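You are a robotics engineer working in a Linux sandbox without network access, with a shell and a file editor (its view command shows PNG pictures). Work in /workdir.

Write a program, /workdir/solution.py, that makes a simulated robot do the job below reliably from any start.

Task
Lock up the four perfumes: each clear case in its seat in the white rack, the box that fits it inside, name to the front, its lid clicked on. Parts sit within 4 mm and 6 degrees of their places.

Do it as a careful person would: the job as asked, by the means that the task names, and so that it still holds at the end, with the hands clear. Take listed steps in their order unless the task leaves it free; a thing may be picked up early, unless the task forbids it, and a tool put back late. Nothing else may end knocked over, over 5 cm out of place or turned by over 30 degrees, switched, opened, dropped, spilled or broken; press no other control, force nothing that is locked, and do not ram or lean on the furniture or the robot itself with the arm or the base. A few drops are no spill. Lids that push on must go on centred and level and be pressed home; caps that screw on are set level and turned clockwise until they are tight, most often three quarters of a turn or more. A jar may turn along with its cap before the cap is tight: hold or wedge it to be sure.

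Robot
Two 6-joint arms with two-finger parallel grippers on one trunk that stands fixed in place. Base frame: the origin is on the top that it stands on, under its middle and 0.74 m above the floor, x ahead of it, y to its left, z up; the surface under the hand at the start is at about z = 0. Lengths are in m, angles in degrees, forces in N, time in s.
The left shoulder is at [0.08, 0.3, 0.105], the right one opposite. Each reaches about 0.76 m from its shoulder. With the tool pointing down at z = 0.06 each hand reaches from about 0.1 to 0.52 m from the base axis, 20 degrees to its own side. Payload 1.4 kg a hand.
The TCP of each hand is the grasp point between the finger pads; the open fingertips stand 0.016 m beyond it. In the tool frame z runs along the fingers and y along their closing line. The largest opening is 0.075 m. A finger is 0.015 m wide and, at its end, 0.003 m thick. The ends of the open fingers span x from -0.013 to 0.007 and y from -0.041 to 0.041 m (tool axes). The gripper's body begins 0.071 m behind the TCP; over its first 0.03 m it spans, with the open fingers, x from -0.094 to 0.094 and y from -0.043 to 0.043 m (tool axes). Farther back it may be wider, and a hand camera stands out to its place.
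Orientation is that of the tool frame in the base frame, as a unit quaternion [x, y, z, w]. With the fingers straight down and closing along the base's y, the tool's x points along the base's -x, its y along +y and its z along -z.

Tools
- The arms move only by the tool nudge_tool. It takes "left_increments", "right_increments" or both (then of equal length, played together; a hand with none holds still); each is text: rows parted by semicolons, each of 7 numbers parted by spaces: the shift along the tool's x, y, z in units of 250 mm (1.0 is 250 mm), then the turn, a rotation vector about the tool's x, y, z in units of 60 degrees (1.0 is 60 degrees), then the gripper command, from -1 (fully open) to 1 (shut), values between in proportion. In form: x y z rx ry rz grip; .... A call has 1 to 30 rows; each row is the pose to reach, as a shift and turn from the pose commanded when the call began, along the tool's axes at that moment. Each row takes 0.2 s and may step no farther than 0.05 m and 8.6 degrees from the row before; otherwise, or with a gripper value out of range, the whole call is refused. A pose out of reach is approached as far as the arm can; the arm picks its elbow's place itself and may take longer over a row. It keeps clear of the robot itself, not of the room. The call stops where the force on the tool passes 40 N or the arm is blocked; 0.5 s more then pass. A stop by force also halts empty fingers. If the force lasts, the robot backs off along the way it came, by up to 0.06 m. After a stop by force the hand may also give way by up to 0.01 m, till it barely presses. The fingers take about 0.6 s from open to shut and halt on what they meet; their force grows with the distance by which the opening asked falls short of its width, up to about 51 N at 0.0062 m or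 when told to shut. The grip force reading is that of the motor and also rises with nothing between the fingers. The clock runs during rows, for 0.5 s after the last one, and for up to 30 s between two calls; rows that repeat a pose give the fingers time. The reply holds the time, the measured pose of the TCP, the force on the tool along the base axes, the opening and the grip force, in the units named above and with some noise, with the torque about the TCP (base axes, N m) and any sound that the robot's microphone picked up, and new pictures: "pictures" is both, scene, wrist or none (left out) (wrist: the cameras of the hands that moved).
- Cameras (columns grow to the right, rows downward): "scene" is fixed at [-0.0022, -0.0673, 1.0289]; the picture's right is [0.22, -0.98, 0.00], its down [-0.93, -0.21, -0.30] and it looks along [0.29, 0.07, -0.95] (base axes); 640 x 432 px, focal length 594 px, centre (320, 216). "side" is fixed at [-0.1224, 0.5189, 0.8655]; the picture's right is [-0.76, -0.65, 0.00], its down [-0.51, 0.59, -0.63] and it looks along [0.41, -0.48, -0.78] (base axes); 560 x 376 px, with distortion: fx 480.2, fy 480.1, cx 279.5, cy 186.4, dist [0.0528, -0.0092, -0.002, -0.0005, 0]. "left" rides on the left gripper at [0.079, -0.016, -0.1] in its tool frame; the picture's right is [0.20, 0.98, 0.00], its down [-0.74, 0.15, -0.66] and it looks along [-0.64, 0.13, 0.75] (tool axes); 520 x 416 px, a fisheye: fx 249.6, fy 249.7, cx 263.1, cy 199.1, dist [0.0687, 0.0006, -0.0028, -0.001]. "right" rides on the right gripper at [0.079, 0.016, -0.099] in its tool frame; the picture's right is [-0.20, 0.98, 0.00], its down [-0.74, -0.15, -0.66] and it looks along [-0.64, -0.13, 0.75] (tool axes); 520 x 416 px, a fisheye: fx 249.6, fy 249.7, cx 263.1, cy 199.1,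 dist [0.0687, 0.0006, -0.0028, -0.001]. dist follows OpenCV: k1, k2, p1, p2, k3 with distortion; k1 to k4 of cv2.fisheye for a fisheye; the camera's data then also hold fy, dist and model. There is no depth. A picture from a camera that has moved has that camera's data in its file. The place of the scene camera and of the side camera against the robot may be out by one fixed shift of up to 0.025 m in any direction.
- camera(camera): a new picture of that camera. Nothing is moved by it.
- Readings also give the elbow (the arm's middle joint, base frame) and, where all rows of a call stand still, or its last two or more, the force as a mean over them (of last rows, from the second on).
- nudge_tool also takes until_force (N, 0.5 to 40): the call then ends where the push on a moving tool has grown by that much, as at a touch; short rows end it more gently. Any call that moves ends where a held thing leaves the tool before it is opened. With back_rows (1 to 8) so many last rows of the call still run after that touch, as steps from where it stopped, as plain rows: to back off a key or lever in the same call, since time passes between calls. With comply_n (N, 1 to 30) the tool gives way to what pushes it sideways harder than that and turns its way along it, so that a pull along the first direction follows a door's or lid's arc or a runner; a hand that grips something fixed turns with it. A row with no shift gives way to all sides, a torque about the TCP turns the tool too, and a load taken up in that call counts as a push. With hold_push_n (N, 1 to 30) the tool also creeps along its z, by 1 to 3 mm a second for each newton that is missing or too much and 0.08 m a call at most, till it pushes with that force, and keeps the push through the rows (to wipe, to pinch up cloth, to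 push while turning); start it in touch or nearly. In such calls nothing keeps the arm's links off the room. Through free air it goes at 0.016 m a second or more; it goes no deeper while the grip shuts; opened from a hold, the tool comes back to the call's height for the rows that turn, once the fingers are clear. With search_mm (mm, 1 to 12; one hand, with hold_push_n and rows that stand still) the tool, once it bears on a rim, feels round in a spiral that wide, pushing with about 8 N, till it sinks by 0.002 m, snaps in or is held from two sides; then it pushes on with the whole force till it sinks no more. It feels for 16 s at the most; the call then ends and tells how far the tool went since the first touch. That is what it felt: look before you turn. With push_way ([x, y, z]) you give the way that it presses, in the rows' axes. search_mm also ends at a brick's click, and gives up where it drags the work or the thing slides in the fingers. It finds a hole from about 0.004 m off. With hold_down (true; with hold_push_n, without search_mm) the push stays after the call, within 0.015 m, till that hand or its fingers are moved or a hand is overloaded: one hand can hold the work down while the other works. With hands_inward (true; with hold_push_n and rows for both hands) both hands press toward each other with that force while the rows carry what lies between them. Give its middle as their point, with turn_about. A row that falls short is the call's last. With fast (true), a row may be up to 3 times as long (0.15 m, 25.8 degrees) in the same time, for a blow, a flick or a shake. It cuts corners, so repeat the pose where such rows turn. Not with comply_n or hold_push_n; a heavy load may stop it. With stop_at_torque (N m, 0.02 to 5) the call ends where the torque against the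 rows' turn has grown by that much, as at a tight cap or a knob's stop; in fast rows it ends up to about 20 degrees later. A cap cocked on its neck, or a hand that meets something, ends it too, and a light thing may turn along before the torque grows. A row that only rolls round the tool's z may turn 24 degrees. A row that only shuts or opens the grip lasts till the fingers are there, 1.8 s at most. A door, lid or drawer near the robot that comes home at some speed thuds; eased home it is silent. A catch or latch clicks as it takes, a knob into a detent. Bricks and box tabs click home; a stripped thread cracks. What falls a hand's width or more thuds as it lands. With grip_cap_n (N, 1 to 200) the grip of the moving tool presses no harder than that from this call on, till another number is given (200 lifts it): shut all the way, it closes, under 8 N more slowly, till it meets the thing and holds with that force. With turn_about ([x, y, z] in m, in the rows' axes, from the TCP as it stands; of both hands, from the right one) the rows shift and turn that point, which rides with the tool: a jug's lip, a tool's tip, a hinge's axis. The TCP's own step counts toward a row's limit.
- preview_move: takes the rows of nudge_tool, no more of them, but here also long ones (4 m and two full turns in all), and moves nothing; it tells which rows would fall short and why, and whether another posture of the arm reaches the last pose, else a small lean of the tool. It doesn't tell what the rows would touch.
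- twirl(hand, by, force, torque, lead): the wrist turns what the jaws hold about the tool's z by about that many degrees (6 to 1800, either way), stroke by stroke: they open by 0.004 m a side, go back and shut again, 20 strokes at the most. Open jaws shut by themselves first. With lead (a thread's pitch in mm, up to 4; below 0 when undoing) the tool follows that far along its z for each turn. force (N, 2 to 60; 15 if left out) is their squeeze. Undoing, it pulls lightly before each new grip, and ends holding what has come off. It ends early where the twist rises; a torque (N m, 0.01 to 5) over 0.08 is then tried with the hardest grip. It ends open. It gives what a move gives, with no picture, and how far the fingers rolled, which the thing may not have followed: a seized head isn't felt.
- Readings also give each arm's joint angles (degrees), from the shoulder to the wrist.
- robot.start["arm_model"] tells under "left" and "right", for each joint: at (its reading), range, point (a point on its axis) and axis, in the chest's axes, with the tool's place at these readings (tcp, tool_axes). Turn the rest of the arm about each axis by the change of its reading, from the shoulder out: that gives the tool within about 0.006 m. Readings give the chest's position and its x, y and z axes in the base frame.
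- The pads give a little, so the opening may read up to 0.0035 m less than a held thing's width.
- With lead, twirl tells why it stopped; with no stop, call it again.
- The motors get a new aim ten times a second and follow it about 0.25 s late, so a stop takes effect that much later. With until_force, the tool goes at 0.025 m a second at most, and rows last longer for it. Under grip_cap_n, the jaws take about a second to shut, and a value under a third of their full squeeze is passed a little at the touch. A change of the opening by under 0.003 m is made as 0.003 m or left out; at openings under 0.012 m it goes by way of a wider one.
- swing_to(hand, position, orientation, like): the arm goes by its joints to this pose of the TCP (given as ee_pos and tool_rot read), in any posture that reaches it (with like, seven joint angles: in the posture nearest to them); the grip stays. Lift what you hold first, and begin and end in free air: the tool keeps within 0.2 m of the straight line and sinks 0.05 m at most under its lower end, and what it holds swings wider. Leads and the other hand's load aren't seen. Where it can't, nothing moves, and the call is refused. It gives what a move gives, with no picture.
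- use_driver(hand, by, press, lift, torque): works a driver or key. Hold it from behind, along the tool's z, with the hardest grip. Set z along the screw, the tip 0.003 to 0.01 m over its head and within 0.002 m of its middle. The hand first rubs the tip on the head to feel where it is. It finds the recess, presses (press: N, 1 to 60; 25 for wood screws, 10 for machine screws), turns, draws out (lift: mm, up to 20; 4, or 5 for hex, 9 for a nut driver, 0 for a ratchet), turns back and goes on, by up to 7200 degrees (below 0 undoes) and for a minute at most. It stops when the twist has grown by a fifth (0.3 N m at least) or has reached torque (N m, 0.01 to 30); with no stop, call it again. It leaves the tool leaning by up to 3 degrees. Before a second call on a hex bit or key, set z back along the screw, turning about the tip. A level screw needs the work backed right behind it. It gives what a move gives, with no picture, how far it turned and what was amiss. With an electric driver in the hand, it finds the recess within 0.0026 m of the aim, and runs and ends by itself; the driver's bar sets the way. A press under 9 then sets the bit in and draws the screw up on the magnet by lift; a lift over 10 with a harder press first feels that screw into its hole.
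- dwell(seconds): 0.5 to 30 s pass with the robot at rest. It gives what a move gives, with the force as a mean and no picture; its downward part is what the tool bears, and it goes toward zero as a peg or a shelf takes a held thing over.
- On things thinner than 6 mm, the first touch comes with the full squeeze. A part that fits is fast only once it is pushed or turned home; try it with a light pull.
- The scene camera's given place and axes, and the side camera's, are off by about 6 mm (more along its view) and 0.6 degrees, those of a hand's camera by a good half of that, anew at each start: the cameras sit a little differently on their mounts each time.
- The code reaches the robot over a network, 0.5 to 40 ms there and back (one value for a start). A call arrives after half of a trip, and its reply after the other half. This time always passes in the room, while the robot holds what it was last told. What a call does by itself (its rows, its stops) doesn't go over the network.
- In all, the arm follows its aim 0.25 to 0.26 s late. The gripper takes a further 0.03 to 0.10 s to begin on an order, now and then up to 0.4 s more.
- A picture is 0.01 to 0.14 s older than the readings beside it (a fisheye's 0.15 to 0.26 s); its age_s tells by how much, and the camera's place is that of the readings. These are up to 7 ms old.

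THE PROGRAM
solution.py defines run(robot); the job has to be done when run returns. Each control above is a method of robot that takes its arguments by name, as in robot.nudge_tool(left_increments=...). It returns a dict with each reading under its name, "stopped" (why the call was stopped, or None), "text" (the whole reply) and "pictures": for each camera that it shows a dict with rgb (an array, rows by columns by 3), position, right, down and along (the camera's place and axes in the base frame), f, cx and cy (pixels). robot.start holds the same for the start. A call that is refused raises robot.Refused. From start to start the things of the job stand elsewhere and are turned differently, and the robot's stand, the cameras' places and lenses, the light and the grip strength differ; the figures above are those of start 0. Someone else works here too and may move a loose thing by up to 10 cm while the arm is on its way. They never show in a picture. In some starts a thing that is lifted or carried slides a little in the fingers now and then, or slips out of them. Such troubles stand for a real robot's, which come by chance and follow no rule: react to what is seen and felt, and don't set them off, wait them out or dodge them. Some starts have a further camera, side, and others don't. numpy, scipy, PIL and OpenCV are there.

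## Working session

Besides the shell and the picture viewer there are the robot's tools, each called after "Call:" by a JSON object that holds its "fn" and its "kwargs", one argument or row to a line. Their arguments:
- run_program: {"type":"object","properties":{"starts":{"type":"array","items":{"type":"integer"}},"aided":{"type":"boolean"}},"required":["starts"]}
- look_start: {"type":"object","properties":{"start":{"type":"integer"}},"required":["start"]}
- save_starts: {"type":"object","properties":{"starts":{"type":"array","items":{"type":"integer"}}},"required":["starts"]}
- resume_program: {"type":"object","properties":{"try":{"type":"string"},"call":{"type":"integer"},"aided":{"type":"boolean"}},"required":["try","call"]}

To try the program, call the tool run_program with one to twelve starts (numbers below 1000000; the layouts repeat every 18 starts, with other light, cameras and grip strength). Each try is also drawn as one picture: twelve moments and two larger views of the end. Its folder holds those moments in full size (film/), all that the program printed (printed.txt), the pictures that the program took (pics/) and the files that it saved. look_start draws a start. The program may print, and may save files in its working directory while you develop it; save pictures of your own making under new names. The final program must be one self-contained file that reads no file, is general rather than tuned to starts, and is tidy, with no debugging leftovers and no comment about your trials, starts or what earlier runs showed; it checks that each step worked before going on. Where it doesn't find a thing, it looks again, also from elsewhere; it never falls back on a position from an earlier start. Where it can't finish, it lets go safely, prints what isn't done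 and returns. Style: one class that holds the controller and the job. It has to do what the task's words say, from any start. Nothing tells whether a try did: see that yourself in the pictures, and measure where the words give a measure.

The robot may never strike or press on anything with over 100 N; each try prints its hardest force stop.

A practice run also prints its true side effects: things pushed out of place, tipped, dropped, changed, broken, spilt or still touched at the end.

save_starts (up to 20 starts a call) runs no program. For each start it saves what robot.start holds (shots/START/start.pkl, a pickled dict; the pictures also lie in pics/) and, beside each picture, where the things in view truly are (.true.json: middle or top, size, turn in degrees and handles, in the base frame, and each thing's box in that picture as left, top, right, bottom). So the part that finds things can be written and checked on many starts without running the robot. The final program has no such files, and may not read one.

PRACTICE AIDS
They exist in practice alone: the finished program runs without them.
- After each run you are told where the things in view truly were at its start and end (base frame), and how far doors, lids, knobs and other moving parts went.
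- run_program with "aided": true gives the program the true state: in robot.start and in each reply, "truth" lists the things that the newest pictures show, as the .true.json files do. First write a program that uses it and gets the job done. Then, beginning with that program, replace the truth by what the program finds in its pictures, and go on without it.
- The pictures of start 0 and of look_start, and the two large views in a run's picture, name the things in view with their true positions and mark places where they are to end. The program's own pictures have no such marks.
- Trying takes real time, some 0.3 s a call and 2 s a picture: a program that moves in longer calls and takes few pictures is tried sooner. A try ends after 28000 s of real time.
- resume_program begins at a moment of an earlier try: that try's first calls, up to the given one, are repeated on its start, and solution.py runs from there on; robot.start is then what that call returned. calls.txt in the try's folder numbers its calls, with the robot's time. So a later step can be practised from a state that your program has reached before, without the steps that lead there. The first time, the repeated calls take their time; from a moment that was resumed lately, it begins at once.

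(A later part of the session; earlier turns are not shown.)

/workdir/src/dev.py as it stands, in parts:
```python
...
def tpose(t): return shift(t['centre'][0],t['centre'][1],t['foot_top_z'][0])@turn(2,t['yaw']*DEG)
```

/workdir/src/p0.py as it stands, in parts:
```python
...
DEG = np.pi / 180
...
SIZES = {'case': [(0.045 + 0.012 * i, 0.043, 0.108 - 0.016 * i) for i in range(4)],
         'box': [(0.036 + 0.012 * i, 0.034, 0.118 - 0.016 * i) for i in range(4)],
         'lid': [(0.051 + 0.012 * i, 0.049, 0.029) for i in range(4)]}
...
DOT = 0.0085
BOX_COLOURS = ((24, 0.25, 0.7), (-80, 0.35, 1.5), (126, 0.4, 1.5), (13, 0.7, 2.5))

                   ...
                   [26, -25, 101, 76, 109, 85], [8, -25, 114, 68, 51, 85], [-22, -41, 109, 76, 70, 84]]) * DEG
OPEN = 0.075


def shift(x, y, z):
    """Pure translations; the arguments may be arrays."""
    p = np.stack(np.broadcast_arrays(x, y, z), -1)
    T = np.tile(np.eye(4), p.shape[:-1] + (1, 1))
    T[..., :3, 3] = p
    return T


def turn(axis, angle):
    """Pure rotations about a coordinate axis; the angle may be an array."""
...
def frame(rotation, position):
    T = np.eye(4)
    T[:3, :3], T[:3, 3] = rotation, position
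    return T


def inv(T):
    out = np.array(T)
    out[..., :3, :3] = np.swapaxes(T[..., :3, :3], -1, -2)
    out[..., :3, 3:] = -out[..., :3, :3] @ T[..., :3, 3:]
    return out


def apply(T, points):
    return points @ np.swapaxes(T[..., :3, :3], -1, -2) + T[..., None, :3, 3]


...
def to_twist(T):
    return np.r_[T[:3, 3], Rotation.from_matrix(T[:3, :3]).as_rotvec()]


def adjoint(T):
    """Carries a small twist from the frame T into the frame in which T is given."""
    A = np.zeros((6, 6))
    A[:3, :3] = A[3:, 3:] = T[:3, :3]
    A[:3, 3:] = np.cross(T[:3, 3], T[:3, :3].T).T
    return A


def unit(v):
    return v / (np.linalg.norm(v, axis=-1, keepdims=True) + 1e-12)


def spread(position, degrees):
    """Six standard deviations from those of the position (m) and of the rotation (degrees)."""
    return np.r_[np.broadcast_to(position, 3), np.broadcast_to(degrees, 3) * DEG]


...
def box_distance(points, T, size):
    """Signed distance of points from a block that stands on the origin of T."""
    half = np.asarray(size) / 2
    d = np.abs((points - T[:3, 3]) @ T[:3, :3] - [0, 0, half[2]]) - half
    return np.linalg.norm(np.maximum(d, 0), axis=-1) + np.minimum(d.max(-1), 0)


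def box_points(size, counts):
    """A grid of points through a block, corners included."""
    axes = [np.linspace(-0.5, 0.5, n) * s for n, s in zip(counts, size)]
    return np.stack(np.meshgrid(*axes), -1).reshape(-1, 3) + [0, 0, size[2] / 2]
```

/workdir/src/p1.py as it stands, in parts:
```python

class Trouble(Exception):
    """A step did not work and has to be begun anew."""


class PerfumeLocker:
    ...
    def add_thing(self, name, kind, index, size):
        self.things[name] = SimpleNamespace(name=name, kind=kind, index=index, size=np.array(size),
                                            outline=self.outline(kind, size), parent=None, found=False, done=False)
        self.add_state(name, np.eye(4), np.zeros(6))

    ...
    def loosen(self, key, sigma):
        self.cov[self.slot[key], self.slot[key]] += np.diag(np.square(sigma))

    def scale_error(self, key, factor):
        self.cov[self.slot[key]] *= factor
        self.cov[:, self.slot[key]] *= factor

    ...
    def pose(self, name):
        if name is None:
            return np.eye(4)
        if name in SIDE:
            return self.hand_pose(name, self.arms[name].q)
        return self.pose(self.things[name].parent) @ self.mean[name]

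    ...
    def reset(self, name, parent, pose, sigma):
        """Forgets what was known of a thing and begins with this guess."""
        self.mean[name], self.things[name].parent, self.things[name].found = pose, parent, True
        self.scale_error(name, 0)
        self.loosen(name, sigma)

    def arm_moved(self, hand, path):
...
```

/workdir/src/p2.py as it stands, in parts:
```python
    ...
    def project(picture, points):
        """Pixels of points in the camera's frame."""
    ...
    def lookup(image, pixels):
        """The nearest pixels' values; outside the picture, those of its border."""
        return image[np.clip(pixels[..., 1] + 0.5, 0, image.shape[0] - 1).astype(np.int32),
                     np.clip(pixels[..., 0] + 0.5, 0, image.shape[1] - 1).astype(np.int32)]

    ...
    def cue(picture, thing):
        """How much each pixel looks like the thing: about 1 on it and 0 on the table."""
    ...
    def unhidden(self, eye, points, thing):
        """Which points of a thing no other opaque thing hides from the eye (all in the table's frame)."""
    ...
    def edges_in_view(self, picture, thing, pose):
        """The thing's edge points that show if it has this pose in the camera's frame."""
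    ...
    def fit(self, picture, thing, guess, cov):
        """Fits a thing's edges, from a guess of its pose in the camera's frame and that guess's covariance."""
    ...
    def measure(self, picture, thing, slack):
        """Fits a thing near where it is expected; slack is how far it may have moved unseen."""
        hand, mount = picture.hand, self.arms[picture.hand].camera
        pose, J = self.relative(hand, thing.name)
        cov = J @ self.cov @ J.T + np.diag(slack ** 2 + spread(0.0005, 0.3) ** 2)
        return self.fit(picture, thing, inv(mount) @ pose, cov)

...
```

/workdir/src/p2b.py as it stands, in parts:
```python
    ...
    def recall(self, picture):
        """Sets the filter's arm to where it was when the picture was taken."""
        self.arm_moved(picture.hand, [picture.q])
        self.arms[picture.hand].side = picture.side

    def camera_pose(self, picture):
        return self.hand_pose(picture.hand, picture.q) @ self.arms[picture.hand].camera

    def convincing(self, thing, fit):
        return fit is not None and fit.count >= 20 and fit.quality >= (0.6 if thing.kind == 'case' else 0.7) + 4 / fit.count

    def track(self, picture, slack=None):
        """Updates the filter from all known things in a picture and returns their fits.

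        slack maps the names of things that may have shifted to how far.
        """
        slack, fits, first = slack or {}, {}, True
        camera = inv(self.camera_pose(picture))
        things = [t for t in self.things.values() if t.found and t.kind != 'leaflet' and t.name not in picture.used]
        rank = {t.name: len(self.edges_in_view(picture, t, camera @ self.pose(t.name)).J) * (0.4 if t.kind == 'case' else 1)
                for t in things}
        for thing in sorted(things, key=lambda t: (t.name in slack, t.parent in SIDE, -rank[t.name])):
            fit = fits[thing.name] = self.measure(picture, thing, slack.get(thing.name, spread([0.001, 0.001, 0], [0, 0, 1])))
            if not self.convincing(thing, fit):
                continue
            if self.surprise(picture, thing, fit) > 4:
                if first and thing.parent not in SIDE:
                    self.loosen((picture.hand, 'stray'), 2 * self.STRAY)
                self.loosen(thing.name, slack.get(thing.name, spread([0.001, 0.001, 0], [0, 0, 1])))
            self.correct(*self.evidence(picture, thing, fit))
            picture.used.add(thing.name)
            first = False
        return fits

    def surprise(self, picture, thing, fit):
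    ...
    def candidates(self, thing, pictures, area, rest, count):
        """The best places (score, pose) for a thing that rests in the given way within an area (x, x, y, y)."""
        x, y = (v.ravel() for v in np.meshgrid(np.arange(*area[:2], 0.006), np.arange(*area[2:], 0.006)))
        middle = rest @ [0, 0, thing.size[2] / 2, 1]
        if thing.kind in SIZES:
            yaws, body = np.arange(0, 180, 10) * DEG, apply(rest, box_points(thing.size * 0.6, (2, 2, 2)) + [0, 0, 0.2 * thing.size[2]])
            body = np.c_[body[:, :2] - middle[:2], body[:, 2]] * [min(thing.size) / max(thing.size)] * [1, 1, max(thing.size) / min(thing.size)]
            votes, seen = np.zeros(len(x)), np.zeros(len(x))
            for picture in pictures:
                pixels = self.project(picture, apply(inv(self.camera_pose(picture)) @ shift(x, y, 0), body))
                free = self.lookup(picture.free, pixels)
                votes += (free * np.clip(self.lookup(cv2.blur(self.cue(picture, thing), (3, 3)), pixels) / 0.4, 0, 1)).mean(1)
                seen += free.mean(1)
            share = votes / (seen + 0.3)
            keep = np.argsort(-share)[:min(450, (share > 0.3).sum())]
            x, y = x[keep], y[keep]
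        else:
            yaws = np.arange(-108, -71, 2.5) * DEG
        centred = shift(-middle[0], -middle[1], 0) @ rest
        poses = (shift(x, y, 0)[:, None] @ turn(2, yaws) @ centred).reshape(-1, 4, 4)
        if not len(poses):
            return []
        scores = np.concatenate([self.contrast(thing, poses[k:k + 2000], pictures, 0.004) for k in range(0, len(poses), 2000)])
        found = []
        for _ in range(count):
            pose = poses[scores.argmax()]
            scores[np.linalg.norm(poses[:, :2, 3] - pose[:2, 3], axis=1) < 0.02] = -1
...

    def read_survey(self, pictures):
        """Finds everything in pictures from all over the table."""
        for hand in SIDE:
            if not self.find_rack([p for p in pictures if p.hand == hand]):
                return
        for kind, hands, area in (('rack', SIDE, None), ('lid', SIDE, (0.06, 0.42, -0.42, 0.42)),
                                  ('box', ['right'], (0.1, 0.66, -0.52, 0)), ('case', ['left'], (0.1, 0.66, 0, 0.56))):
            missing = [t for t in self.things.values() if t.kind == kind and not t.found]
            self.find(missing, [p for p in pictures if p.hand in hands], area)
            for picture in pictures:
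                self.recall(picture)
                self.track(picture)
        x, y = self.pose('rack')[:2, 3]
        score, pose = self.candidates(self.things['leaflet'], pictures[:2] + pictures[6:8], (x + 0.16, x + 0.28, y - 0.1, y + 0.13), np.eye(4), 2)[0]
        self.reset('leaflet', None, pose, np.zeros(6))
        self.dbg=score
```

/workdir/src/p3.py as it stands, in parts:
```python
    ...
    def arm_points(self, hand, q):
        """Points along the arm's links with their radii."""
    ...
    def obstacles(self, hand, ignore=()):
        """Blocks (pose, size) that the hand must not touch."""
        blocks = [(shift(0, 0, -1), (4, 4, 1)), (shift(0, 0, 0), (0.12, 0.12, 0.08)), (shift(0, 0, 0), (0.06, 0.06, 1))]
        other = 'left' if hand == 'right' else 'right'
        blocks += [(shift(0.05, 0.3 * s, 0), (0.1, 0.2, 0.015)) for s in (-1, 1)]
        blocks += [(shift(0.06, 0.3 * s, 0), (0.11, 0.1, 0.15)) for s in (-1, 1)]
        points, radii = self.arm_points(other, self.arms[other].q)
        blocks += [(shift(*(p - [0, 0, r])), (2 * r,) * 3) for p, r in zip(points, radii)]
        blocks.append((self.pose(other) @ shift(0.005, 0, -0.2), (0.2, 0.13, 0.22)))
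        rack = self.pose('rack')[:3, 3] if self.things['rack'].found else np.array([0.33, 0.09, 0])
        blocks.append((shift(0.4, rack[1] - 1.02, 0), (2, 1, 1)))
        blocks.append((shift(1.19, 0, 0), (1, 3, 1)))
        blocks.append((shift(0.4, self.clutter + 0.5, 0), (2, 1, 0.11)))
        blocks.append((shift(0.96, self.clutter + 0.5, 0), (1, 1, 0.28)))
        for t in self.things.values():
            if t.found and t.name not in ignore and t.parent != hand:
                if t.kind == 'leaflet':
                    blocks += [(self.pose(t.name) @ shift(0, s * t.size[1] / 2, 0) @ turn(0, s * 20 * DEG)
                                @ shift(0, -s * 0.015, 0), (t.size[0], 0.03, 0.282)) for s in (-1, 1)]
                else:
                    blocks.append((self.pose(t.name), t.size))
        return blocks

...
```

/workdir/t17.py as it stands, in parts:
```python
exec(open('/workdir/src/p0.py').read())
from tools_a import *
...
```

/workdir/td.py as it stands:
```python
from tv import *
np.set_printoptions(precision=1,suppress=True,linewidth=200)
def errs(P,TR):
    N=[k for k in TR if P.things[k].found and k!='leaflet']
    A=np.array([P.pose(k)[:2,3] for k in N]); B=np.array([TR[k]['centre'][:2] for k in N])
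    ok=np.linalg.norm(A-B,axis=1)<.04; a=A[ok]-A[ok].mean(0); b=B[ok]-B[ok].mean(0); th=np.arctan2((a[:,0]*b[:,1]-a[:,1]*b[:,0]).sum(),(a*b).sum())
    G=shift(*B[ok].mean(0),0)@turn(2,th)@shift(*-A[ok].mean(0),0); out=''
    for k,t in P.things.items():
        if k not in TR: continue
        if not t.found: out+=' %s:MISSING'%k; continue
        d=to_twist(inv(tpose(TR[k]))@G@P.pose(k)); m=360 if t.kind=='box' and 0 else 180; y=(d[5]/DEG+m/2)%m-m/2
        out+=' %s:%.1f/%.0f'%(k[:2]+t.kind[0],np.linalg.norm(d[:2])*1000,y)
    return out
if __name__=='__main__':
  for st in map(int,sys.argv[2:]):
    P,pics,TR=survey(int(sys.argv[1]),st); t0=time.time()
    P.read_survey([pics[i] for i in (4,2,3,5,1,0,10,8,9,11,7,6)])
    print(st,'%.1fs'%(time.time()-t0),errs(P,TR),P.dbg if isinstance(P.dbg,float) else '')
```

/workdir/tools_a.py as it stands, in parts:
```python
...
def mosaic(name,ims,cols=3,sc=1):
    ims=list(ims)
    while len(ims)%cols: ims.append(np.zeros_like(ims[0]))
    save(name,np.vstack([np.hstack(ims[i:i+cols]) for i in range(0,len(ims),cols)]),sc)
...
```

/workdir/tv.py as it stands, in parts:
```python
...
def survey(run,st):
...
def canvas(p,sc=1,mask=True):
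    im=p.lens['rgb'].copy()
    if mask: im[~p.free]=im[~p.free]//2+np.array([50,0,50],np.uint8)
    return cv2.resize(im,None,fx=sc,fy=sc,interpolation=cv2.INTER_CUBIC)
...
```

```bash
cd /workdir; cat tp.py | head -40; python3 - <<'E'
import re
s=open('tv.py').read()
s=s.replace("        R.i=i\n","        R.i=i\n        if 'refused' in r or len(pics)>=16: continue\n")
open('tv.py','w').write(s)
E
time python3 td.py 7 1 2 7 9 12 15
```

```text
import sys,time
exec(''.join(open(f'/workdir/src/{p}.py').read() for p in ('p0','p1','p2','p2b','p3','p4','dev')))
from tools_a import *
np.set_printoptions(precision=3,suppress=True,linewidth=200)
def tname0(k):
    if k=='perfume rack': return 'rack'
    if k=='perfume rack leaflet': return 'leaflet'
    if k.startswith('box') and k[3:].isdigit(): return SETS[(int(k[3:])-36)//12]+' box'
    if k.endswith('security case'): return k.split()[0]+' case'
    if k.endswith('case lid'): return k.split()[0]+' lid'
def layout(s):
    T={}
    for x in [x for x in list(range(22))+[23,36,39,54]+list(range(1000,1012)) if x%18==s%18]: T.update(truth(x))
    return {tname0(k):shift(t['centre'][0],t['centre'][1],0)@turn(2,t['yaw']*DEG) for k,t in T.items() if tname0(k)}
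def make(s):
    P=PerfumeLocker(SimpleNamespace(start=load(s))); L=layout(s)
    L.setdefault('leaflet',shift(L['rack'][0,3]+.2,L['rack'][1,3]+.03,0)@turn(2,-np.pi/2))
    for k,T in L.items(): P.reset(k,None,T,np.zeros(6))
    for h in SIDE: P.arms[h].q=PARK.copy()
    P.clutter=max(T[1,3] for k,T in L.items() if 'case' in k)+.08
    return P
if __name__=='__main__':
  for s in map(int,sys.argv[1:]):
    P=make(s); print('start',s,[k for k,t in P.things.items() if not t.found])
    for kind,order in (('case',(3,2,1,0)),('box',(0,1,2,3)),('lid',(0,1,2,3))):
        for i in order:
            t=P.things[f'{SETS[i]} {kind}']; par,pose,depth=P.goal(t); out=''
            for it in range(3):
                if not t.found: break
                t0=time.time(); o=P.plan(t); g=o.grasp; h=o.hand; a=P.arms[h]
                out+=' | %s c%.1f w%d t%d %s %.1fs'%(h,o.cost,g.width*1000,round(g.tilt/DEG),'' if o.spot is None else o.spot[:2,3].round(2),time.time()-t0)
                if not np.isfinite(o.cost): break
                try:
                    t0=time.time(); a.opening=min(OPEN,g.width+.02)
                    n1=len(P.route(h,P.hand_joints(h,o.pick@shift(0,0,-.045))))
                    a.q=P.hand_joints(h,shift(0,0,.03)@o.pick); a.held=t.name; old=P.mean[t.name]; P.reset(t.name,h,inv(g.pose),np.zeros(6)); a.opening=g.width
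                    tg=shift(0,0,.03)@o.spot if o.spot is not None else shift(0,0,depth+.02)@P.pose(par)@pose@turn(2,o.half*np.pi)
                    n2=len(P.route(h,P.hand_joints(h,tg@g.pose))); out+=' r%d%d %.1fs'%(n1,n2,time.time()-t0)
                except Trouble as e: out+=' NOROUTE'
                a.held=None; a.q=PARK.copy()
1 13.2s  rar:2.1/0 lel:23.7/4 tac:3.8/-88 slc:1.6/-0 brc:3.2/0 sqc:1.7/-0 tab:2.8/89 slb:3.2/1 brb:1.4/1 sqb:3.6/0 tal:0.2/-0 sll:115.5/-74 brl:135.5/45 sql:126.5/-15 0.20709177587456123
2 17.4s  rar:1.9/-0 lel:4.9/0 tac:5.7/-88 slc:2.9/-1 brc:4.3/-0 sqc:2.0/-0 tab:3.4/0 slb:2.7/0 brb:2.6/-0 sqb:3.2/-1 tal:2.2/0 sll:1.4/-0 brl:2.3/0 sql:2.0/-0 0.38915530236337065
7 19.5s  rar:0.6/-1 lel:6.6/-0 tac:3.4/1 slc:2.4/-1 brc:4.3/-1 sqc:1.9/-1 tab:2.6/-1 slb:3.2/1 brb:1.3/0 sqb:3.4/-1 tal:2.4/89 sll:1.1/-0 brl:2.5/1 sql:1.2/-0 0.38044417973415895
9 14.9s  rar:2.1/-0 lel:2.9/1 tac:3.2/-2 slc:4.3/1 brc:2.9/0 sqc:1.3/0 tab:1.5/1 slb:2.9/-1 brb:2.4/1 sqb:3.1/0 tal:156.2/-50 sll:1.9/-1 brl:166.8/-2 sql:438.8/1 0.4480706297860004
12 12.4s  rar:1.6/-0 lel:12.1/0 tac:2.5/2 slc:1.8/1 brc:3.7/0 sqc:1.0/-1 tab:1.7/1 slb:2.2/-0 brb:1.5/-0 sqb:1.0/1 tal:2.5/-1 sll:256.4/-63 brl:128.3/78 sql:2.0/0 0.259794871243598
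15 12.7s  rar:1.7/0 lel:12.6/1 tac:3.1/1 slc:2.3/-0 brc:4.1/1 sqc:1.1/0 tab:2.2/1 slb:3.0/0 brb:1.8/0 sqb:3.2/-0 tal:101.7/-87 sll:393.3/86 brl:321.9/-17 sql:2.0/-0 0.3482527100392347
real	1m32.438s
user	1m46.468s
sys	0m0.772s
```

```bash
cd /workdir; cat > t23.py <<'E'
from td import *
st=int(sys.argv[1])
P,pics,TR=survey(7,st)
order=(4,2,3,5,1,0,10,8,9,11,7,6)
P.read_survey([pics[i] for i in order])
ims=[]
for i in range(12):
    p=pics[i]; P.recall(p); im=canvas(p)
    for t in P.things.values():
        if t.found and t.kind in('lid',):
            e=P.edges_in_view(p,t,inv(P.camera_pose(p))@P.pose(t.name))
            for u in e.pixels: cv2.circle(im,tuple(u.astype(int)),1,[(255,0,0),(0,255,0),(0,0,255),(255,0,255)][t.index],-1)
    ims.append(im)
mosaic('m0',ims,4)
for k in TR:
    if 'lid' in k: print(k,TR[k]['centre'],TR[k]['yaw'],P.pose(k)[:2,3]*1000)
E
python3 t23.py 15
```

```text
tall lid [0.286, 0.013, 0.015] 178.0 [278.9 110.5]
slim lid [0.273, 0.108, 0.015] -88.0 [  72.6 -229.6]
broad lid [0.202, -0.054, 0.015] -71.0 [ 72.3 233. ]
squat lid [0.216, 0.204, 0.015] -103.0 [220.  200.6]
```

View /workdir/v/m0.png

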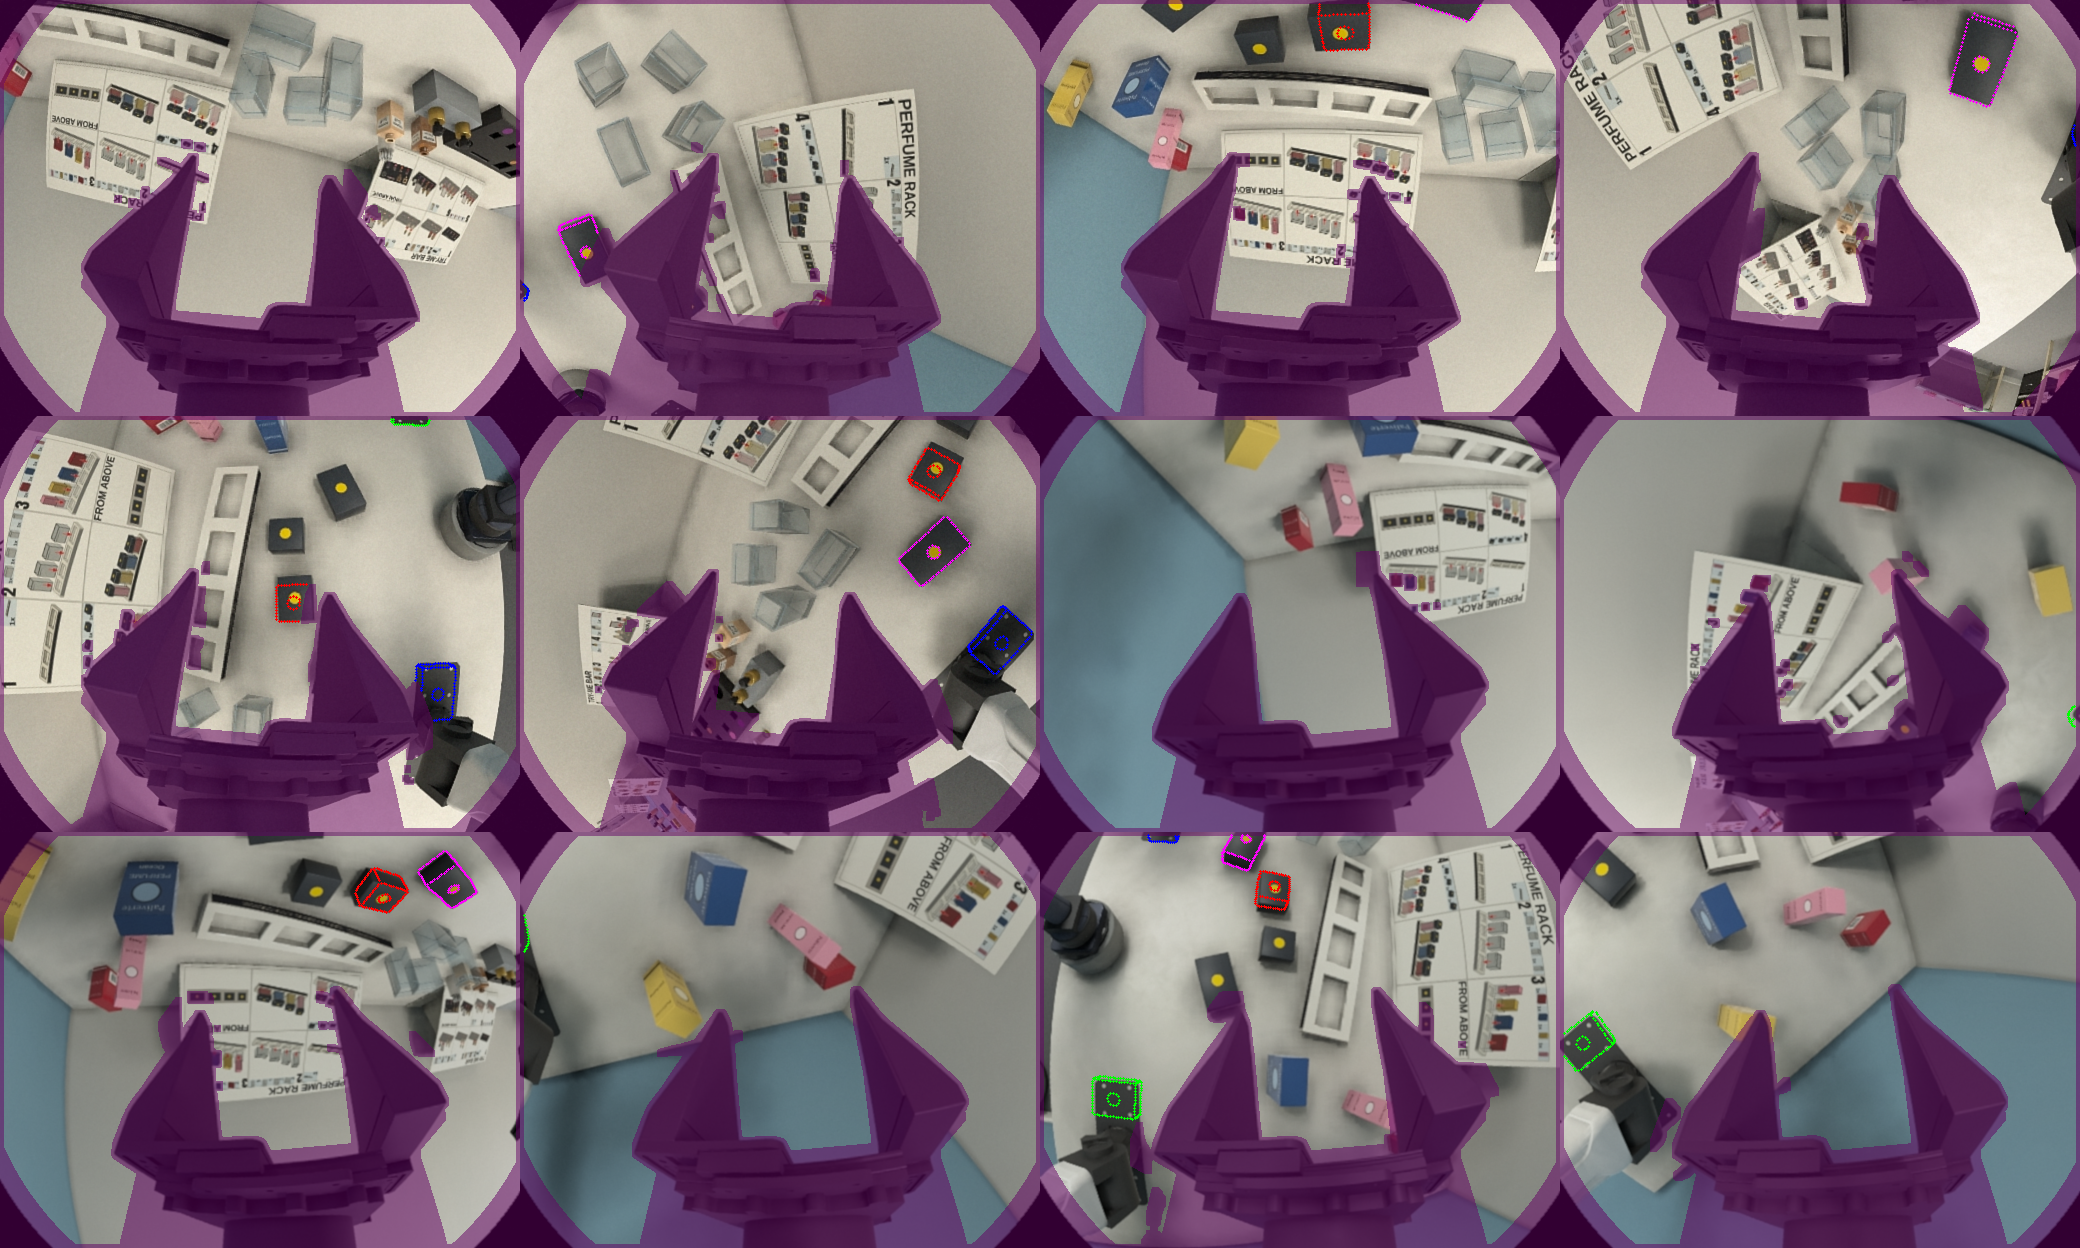

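```bash
cd /workdir; python3 - <<'E'
s=open('src/p0.py').read()
s=s.replace("OPEN = 0.075\n","""OPEN = 0.075

# The robot's stand and the arms' feet: (x, y, size).
STAND = ((0, 0, (0.12, 0.12, 0.08)), (0, 0, (0.06, 0.06, 1)), (0.06, 0.3, (0.08, 0.2, 0.02)), (0.06, -0.3, (0.08, 0.2, 0.02)),
         (0.06, 0.3, (0.11, 0.1, 0.15)), (0.06, -0.3, (0.11, 0.1, 0.15)))
""")
open('src/p0.py','w').write(s)
s=open('src/p2b.py').read()
a=s.index("        x, y = (v.ravel() for v in np.meshgrid"); b=s.index("        centred = shift(")
s=s[:a]+'''        x, y = np.meshgrid(np.arange(*area[:2], 0.006), np.arange(*area[2:], 0.006))
        middle = rest @ [0, 0, thing.size[2] / 2, 1]
        if thing.kind in SIZES:
            yaws, core = np.arange(0, 180, 10) * DEG, 0.6 * thing.size.min()
            core = box_points((core, core, 1.2 * middle[2]), (2, 2, 2)) + [0, 0, 0.4 * middle[2]]
            votes, seen = np.zeros((2, *x.shape))
            for picture in pictures:
                pixels = self.project(picture, apply(inv(self.camera_pose(picture)) @ shift(x, y, 0), core))
                free = self.lookup(picture.free, pixels)
                votes += (free * np.clip(self.lookup(cv2.blur(self.cue(picture, thing), (3, 3)), pixels) / 0.4, 0, 1)).mean(-1)
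                seen += free.mean(-1)
            share = cv2.GaussianBlur(votes / (seen + 0.3), (0, 0), 1.5)
            for *place, size in STAND:
                share[box_distance(np.dstack([x, y, 0 * x]), shift(*place, 0), size) < 0.015] = 0
            peak = np.where(share > 0.3, share / np.maximum(cv2.dilate(share, np.ones((7, 7))), 0.3) + 0.3 * share, 0).ravel()
            keep = np.argsort(-peak)[:min(450, (peak > 0.9).sum())]
            x, y = x.ravel()[keep], y.ravel()[keep]
        else:
            x, y, yaws = x.ravel(), y.ravel(), np.arange(-108, -71, 2.5) * DEG
'''+s[b:]
open('src/p2b.py','w').write(s)
s=open('src/p3.py').read()
a=s.index("        blocks = [(shift(0, 0, -1)"); b=s.index("        points, radii = self.arm_points(other")
s=s[:a]+"""        blocks = [(shift(0, 0, -1), (4, 4, 1))] + [(shift(x, y, 0), size) for x, y, size in STAND]
        other = 'left' if hand == 'right' else 'right'
"""+s[b:]
a=s.index("                    blocks += [(self.pose(t.name) @ shift(0, s * t.size[1] / 2"); b=s.index("                else:\n                    blocks.append((self.pose(t.name), t.size))")
s=s[:a]+"""                    board = self.pose(t.name) @ shift(0, -t.size[1] / 2, 0) @ turn(0, -30 * DEG) @ shift(0, 0.05, 0)
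                    blocks.append((board, (t.size[0], 0.1, 0.3)))
"""+s[b:]
open('src/p3.py','w').write(s)
E
time python3 td.py 7 1 2 7 9 12 15
```

```text
1 13.0s  rar:1.8/0 lel:4.9/-1 tac:3.6/-87 slc:2.4/-0 brc:3.2/-0 sqc:2.4/-0 tab:2.0/88 slb:2.5/1 brb:1.1/1 sqb:2.9/0 tal:1.2/-0 sll:0.6/0 brl:3.2/1 sql:2.3/-0 0.3035322550577712
2 12.6s  rar:1.9/-0 lel:5.0/0 tac:5.6/-88 slc:2.9/-1 brc:4.3/-0 sqc:2.0/-0 tab:3.3/0 slb:2.7/0 brb:2.6/-0 sqb:3.2/-1 tal:2.1/0 sll:1.4/-0 brl:2.3/0 sql:2.0/-0 0.394280216103434
7 12.6s  rar:0.9/-1 lel:8.1/-0 tac:2.5/-89 slc:3.4/-0 brc:4.8/-1 sqc:2.3/-1 tab:2.0/-1 slb:2.7/1 brb:0.8/0 sqb:2.8/-1 tal:3.1/89 sll:1.2/-0 brl:2.9/1 sql:0.5/-1 0.38148964215156067
9 13.0s  rar:1.8/-0 lel:3.4/1 tac:3.6/-2 slc:4.7/1 brc:3.4/0 sqc:1.7/0 tab:1.8/1 slb:3.0/-1 brb:2.5/1 sqb:3.3/0 tal:1.5/0 sll:1.7/-1 brl:1.9/0 sql:2.0/1 0.43021484797075404
12 13.2s  rar:1.6/-0 lel:6.8/2 tac:2.9/2 slc:2.1/1 brc:4.2/0 sqc:1.5/-1 tab:1.9/-90 slb:1.8/-0 brb:1.1/-0 sqb:0.3/1 tal:2.1/-1 sll:1.2/1 brl:3.7/-0 sql:2.0/0 0.2541910278450467
15 13.7s  rar:1.7/0 lel:10.9/-0 tac:3.9/-88 slc:2.8/-0 brc:4.5/1 sqc:1.7/0 tab:2.0/1 slb:2.8/0 brb:1.5/0 sqb:2.8/-0 tal:1.5/-0 sll:0.5/-1 brl:3.1/-0 sql:2.1/1 0.3724151977814865
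real	1m20.512s
user	1m34.219s
sys	0m0.715s
```

```bash
cd /workdir; cat > t24.py <<'E'
from td import *
import pickle
order=(4,2,3,5,1,0,10,8,9,11,7,6)
rows={i:{k:[] for k in range(4)} for i in range(4)}
for st in (1,2,7,9,12,15):
    P,pics,TR=survey(7,st)
    P.read_survey([pics[i] for i in order])
    for t in P.things.values():
        if t.kind=='box':
            d=to_twist(inv(P.pose(t.name))@tpose(TR[t.name]))[5]; P.mean[t.name]=P.mean[t.name]@turn(2,np.round(d/(np.pi/2))*np.pi/2)
    for p in pics:
        P.recall(p); C=P.camera_pose(p)
        for t in P.things.values():
            if t.kind!='box': continue
            f=P.measure(p,t,spread(.003,2))
            if not P.convincing(t,f): continue
            for k in range(4):
                w,d=(t.size[:2] if k%2==0 else t.size[1::-1]); h=t.size[2]
                u,v=np.meshgrid(np.linspace(-.5,.5,50),np.linspace(1,0,100))
                F=f.pose@turn(2,k*np.pi/2); pts=apply(F,np.c_[u.ravel()*w,np.full(u.size,-d/2),v.ravel()*h])
                c=(unit(pts)@F[:3,1]).mean()
                if c<.15: continue
                px=P.project(p,pts); ok=P.lookup(p.free,px)&P.unhidden(C[:3,3],apply(C,pts),t)
                if ok.mean()<.7: continue
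                im=cv2.remap(p.lens['rgb'],px.reshape(100,50,2).astype(np.float32),None,cv2.INTER_CUBIC)
                rows[t.index][k].append((c/np.linalg.norm(pts.mean(0)),c,st,im,cv2.remap(p.rgb,px.reshape(100,50,2).astype(np.float32),None,cv2.INTER_CUBIC),ok.reshape(100,50)))
pickle.dump(rows,open('faces.pkl','wb'))
ims=[]
for i in range(4):
    for k in range(4):
        L=sorted(rows[i][k],key=lambda r:-r[0]); L=[L[j] for j in np.linspace(0,len(L)-1,min(len(L),16)).astype(int)] if L else []
        row=[]
        for r in L:
            im=r[3].copy(); cv2.putText(im,'%.2f'%r[1],(0,10),0,.35,(0,0,0),1); row.append(im)
        row+=[np.zeros((100,50,3),np.uint8)]*(16-len(row)); ims.append(np.hstack(row))
mosaic('m0',ims,2)
E
python3 t24.py
```

```text
(no output)
```

View /workdir/v/m0.png

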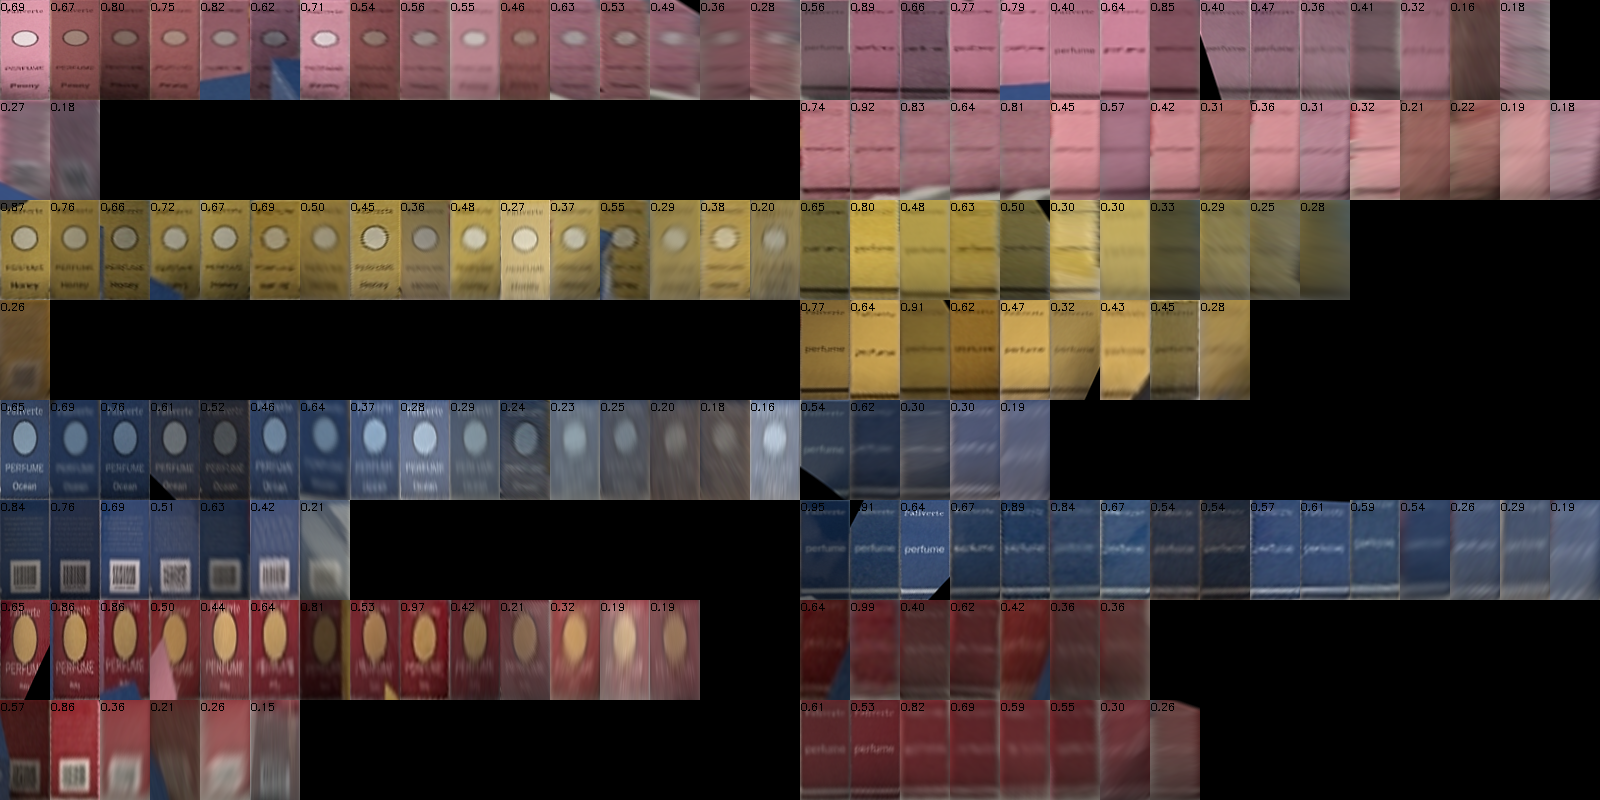

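```bash
cd /workdir; python3 - <<'E'
s=open('src/p0.py').read()
s=s.replace("BOX_COLOURS = ","""# The marks on a box: the quarter turn from its front, then the mark's points and plain points beside it,
# each as (shares of the width from the middle, shares of the height).
MARKS = ((0, ((-0.1, 0, 0.1), (0.59, 0.62, 0.65)), ((-0.4, -0.35, 0.35, 0.4), (0.59, 0.62, 0.65))),
         (2, ((-0.24, -0.12, 0, 0.12, 0.24), (0.12, 0.2, 0.28, 0.35)), ((-0.42, -0.38, 0.38, 0.42), (0.14, 0.24, 0.34))),
         (1, ((-0.25, 0, 0.25), (0.07, 0.08)), ((-0.25, 0, 0.25), (0.16, 0.19))),
         (3, ((-0.25, 0, 0.25), (0.07, 0.08)), ((-0.25, 0, 0.25), (0.16, 0.19))))
BOX_COLOURS = """)
open('src/p0.py','w').write(s)
s=open('src/p1.py').read()
s=s.replace("parent=None, found=False, done=False)","parent=None, found=False, done=False, views=[])")
s=s.replace("""        self.scale_error(name, 0)
        self.loosen(name, sigma)
""","""        self.things[name].views = []
        self.scale_error(name, 0)
        self.loosen(name, sigma)

    def relabel(self, thing, change):
        \"\"\"Turns a thing's frame to another of its sides.\"\"\"
        F = np.eye(len(self.cov))
        F[self.slot[thing.name], self.slot[thing.name]] = adjoint(inv(change))
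        self.mean[thing.name], self.cov = self.mean[thing.name] @ change, F @ self.cov @ F.T
        thing.views = [(picture, pose @ change) for picture, pose in thing.views]
""")
open('src/p1.py','w').write(s)
s=open('src/p2b.py').read()
s=s.replace("""            picture.used.add(thing.name)
            first = False
""","""            picture.used.add(thing.name)
            thing.views.append((picture, fit.pose))
            first = False
""")
s=s.replace("    def read_survey(self","""    def mark_score(self, box, picture, pose):
        \"\"\"How well the print on a box agrees with its having this pose in the camera's frame.\"\"\"
        score = 0
        for quarter, *patches in MARKS:
            width, depth = box.size[:2] if quarter % 2 == 0 else box.size[1::-1]
            face, colours = pose @ turn(2, quarter * np.pi / 2) @ shift(0, -depth / 2, 0), []
            for across, up in patches:
                points = apply(face, np.array([(u * width, 0, v * box.size[2]) for u in across for v in up]))
                pixels = self.project(picture, points)
                if self.lookup(picture.free, pixels).all():
                    colours.append(np.log(self.lookup(picture.rgb, pixels).mean(0)))
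            view = unit(points.mean(0)) @ face[:3, 1]
            if len(colours) == 2 and view > 0.2:
                change = np.linalg.norm(colours[0] - colours[1])
                weight = min(view / 0.5, 1) * min(0.3 / np.linalg.norm(face[:3, 3]), 1) * (0.3 if quarter % 2 else 1)
                score += weight * (change ** 2 / (change ** 2 + 0.25 ** 2) - 0.35)
        return score

    def orient(self, box):
        \"\"\"Turns a box's frame to match its print. Returns how sure that is; 1 is a clear view of the front.\"\"\"
        middle = shift(0, 0, box.size[2] / 2)
        changes = [middle @ turn(2, k * np.pi / 2) @ turn(0, over) @ inv(middle) for over in (0, np.pi)
                   for k in range(0, 4, 1 if near_square(box) else 2)]
        scores = np.array([sum(self.mark_score(box, picture, pose @ change) for picture, pose in box.views)
                           + 0.2 * (self.pose(box.name) @ change)[2, 2] for change in changes])
        self.relabel(box, changes[scores.argmax()])
        self.dbg=scores
        return np.diff(np.sort(scores))[-1]

    def read_survey(self""")
open('src/p2b.py','w').write(s)
s=open('src/p1.py').read()
s=s.replace("class Trouble(","""def near_square(thing):
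    return thing.size[0] - thing.size[1] < 0.005


class Trouble(""")
open('src/p1.py','w').write(s)
E
head -12 src/p1.py; cat > t25.py <<'E'
from td import *
order=(4,2,3,5,1,0,10,8,9,11,7,6)
for st in (1,2,7,9,12,15):
    P,pics,TR=survey(7,st)
    P.read_survey([pics[i] for i in order])
    for t in P.things.values():
        if t.kind=='box':
            m=P.orient(t); print(st,t.name,len(t.views),'%.2f'%m,P.dbg,'%.0f'%(np.linalg.norm(to_twist(inv(P.pose(t.name))@tpose(TR[t.name]))[3:])/DEG))
E
python3 t25.py
```

```text
def near_square(thing):
    return thing.size[0] - thing.size[1] < 0.005


class Trouble(Exception):
    """A step did not work and has to be begun anew."""


class PerfumeLocker:
    STRAY = spread(0.0008, 0.2)
1 tall box 5 0.99 [-0.2  1.2 -0.2  0.2 -0.8 -1.1 -0.7 -0.8] 2
1 slim box 6 1.70 [ 0.5  2.2 -1.1 -0.9] 0
1 broad box 5 0.84 [ 1.1  2.4 -1.6  1.6] 0
1 squat box 6 0.58 [0.1 1.7 0.5 1.2] 0
2 tall box 7 0.27 [ 0.8 -1.   0.5 -0.9 -0.8 -1.5 -0.8 -1.7] 0
2 slim box 6 0.44 [ 0.6  1.  -0.8 -0.8] 0
2 broad box 6 0.27 [ 2.4 -0.6  2.1 -1.2] 1
2 squat box 6 0.14 [0.9 1.  0.5 0.4] 1
7 tall box 7 2.49 [-0.5 -0.8  2.  -0.6 -2.  -1.3 -1.9 -1.3] 1
7 slim box 6 1.29 [ 0.   1.3 -0.9 -0.7] 2
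7 broad box 7 1.13 [ 0.5  1.6 -0.7  0.3] 1
7 squat box 7 0.71 [0.8 1.5 0.5 0.6] 0
9 tall box 9 1.10 [ 0.1 -0.6  1.2 -0.7 -1.5 -1.6 -1.6 -1.6] 0
9 slim box 6 0.33 [ 0.4  0.1 -0.4 -0.4] 1
9 broad box 7 1.02 [ 0.8  1.8 -1.1  0.7] 0
9 squat box 6 0.30 [0.4 1.6 0.3 1.3] 0
12 tall box 7 2.26 [-0.6  1.8 -0.5 -0.6 -1.1 -1.8 -1.  -1.7] 0
12 slim box 1 0.14 [ 0.2  0.4 -0.4 -0.2] 0
12 broad box 6 1.24 [ 0.6  1.8 -1.1  0.5] 0
12 squat box 6 0.11 [ 0.5  0.3  0.4 -0.6] 1
15 tall box 8 2.27 [-0.7 -0.3  1.9 -0.7 -2.  -0.8 -1.9 -0.8] 1
15 slim box 6 0.65 [ 0.8  0.2 -0.7 -0.7] 1
15 broad box 6 1.17 [ 0.3  1.5 -1.1  0.3] 1
15 squat box 7 0.42 [ 1.2  0.8  0.6 -0.6] 0
```

```bash
cd /workdir; python3 - <<'E'
s=open('src/p0.py').read()
a=s.index("# The marks on a box"); b=s.index("BOX_COLOURS = ")
s=s[:a]+"DISC, LABEL = 0.62, (0.08, 0.38)\n"+s[b:]
open('src/p0.py','w').write(s)
s=open('src/p2b.py').read()
a=s.index("    def mark_score"); b=s.index("    def orient(")
s=s[:a]+'''    def mark_score(self, box, picture, pose):
        """How well the disc on a box's front and the label on its back show, if it has this pose in the camera's frame."""
        (w, d, h), score = box.size, 0
        for half, (low, high) in enumerate(((DISC * h - 0.22 * w, DISC * h + 0.22 * w), np.multiply(LABEL, h))):
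            face = pose @ turn(2, half * np.pi) @ shift(0, -d / 2, 0)
            across, up = np.meshgrid(np.array([-0.4, -0.36, -0.12, -0.04, 0.04, 0.12, 0.36, 0.4]) * w, np.arange(low, high, 0.002))
            points = apply(face, np.dstack([across, 0 * up, up]))
            pixels = self.project(picture, points)
            colours, view = self.lookup(picture.rgb, pixels), unit(points.mean((0, 1))) @ face[:3, 1]
            middle = np.log(colours[:, 2:6].mean(1))
            change = np.minimum(*(np.linalg.norm(middle - np.log(flank.mean(1)), axis=1) for flank in (colours[:, :2], colours[:, 6:])))
            marked = (change ** 2 / (change ** 2 + 0.25 ** 2) - 0.4) * self.lookup(picture.free, pixels).all(1)
            score += marked.sum() / 5 * np.clip((view - 0.15) / 0.4, 0, 1) * min(0.3 / np.linalg.norm(face[:3, 3]), 1)
        return score

'''+s[b:]
open('src/p2b.py','w').write(s)
E
python3 t25.py
```

```text
1 tall box 5 0.07 [-0.2  0.7 -0.7  0.8 -1.4 -2.4 -0.7 -0.5] 178
1 slim box 6 2.67 [-0.   2.6 -1.4 -0.5] 0
1 broad box 5 3.35 [-0.4  5.1 -0.5  1.7] 0
1 squat box 6 1.11 [0.9 4.2 2.1 3. ] 0
2 tall box 7 0.72 [ 0.1 -1.9 -0.7 -4.  -0.6 -5.6 -0.9 -2.7] 0
2 slim box 6 0.73 [-0.2  0.5 -0.6 -0.4] 0
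2 broad box 6 2.76 [ 4.6 -2.9  1.9 -3.8] 1
2 squat box 6 0.20 [ 0.   1.2 -0.2  1. ] 1
7 tall box 7 2.36 [-3.8 -1.   1.4 -2.  -2.8 -3.2 -3.7 -1.5] 1
7 slim box 6 2.18 [-1.   1.8 -1.7 -0.4] 2
7 broad box 7 1.39 [-0.1  1.8 -0.5  0.4] 1
7 squat box 7 1.08 [0.9 2.7 1.6 1.4] 0
9 tall box 9 2.17 [-1.6 -2.8  0.8 -1.4 -1.9 -2.1 -2.1 -5.9] 0
9 slim box 6 0.37 [ 0.3 -0.  -0.4 -0.4] 1
9 broad box 7 2.70 [-0.6  3.  -0.4  0.3] 0
9 squat box 6 0.78 [0.3 3.6 1.4 2.8] 0
12 tall box 7 1.91 [-0.4  1.5 -0.5 -3.6 -1.8 -3.7 -0.9 -2.6] 0
12 slim box 1 0.17 [ 0.1  0.2 -0.5 -0.3] 0
12 broad box 6 2.08 [-0.4  2.7 -0.5  0.6] 0
12 squat box 6 0.86 [ 0.8 -0.4 -0.1 -0.9] 1
15 tall box 8 1.94 [-4.4 -0.5  1.4 -0.8 -3.1 -0.8 -4.2 -1.6] 1
15 slim box 6 0.93 [ 0.6 -0.3 -0.5 -0.8] 1
15 broad box 6 1.78 [-0.3  1.8 -0.7  0. ] 1
15 squat box 7 0.74 [ 0.4 -0.7 -0.4 -1.1] 0
```

```bash
cd /workdir; python3 - <<'E'
s=open('src/p2b.py').read()
s=s.replace("(change ** 2 + 0.25 ** 2)","(change ** 2 + (0.8 * BOX_COLOURS[box.index][1]) ** 2)")
open('src/p2b.py','w').write(s)
E
cat > t25.py <<'E'
from td import *
order=(4,2,3,5,1,0,10,8,9,11,7,6); ims=[]
for st in map(int,sys.argv[1:]):
    P,pics,TR=survey(7,st)
    P.read_survey([pics[i] for i in order])
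    for t in P.things.values():
        if t.kind=='box':
            m=P.orient(t); print(st,t.name,len(t.views),'%.2f'%m,P.dbg,'%.0f'%(np.linalg.norm(to_twist(inv(P.pose(t.name))@tpose(TR[t.name]))[3:])/DEG))
            if m<.5:
                for p,pose in t.views:
                    c=P.project(p,apply(pose,np.array([[0,0,t.size[2]/2]])))[0]; im=cv2.getRectSubPix(p.lens['rgb'],(120,120),tuple(map(float,c))); ims.append(im)
mosaic('m0',ims,7,2)
E
python3 t25.py 1 2 9 12
```

```text
1 tall box 5 0.23 [-0.2  1.  -0.6  1.3 -1.4 -2.  -0.7 -0.3] 178
1 slim box 6 2.75 [-0.3  2.4 -1.6 -0.8] 0
1 broad box 5 3.53 [-0.8  4.7 -1.   1.2] 0
1 squat box 6 0.71 [-0.8  1.7 -0.4  1. ] 0
2 tall box 7 0.74 [ 0.2 -1.9 -0.6 -3.8 -0.6 -5.4 -0.8 -2.6] 0
2 slim box 6 0.70 [-0.2  0.5 -0.6 -0.4] 0
2 broad box 6 2.82 [ 4.3 -3.1  1.5 -4. ] 1
2 squat box 6 0.19 [-0.9 -0.  -1.5 -0.2] 1
9 tall box 9 2.41 [-1.5 -2.6  1.  -1.4 -1.8 -2.  -1.8 -5.7] 0
9 slim box 6 0.35 [ 0.3 -0.  -0.4 -0.4] 1
9 broad box 7 2.71 [-0.8  2.7 -0.7 -0. ] 0
9 squat box 6 0.92 [-0.4  2.6  0.3  1.7] 0
12 tall box 7 2.11 [-0.4  1.9 -0.2 -3.2 -1.8 -3.1 -0.8 -2.5] 0
12 slim box 1 0.15 [ 0.1  0.2 -0.5 -0.3] 0
12 broad box 6 2.10 [-0.5  2.4 -0.7  0.3] 0
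12 squat box 6 0.93 [-0.  -0.9 -1.  -1.2] 1
```

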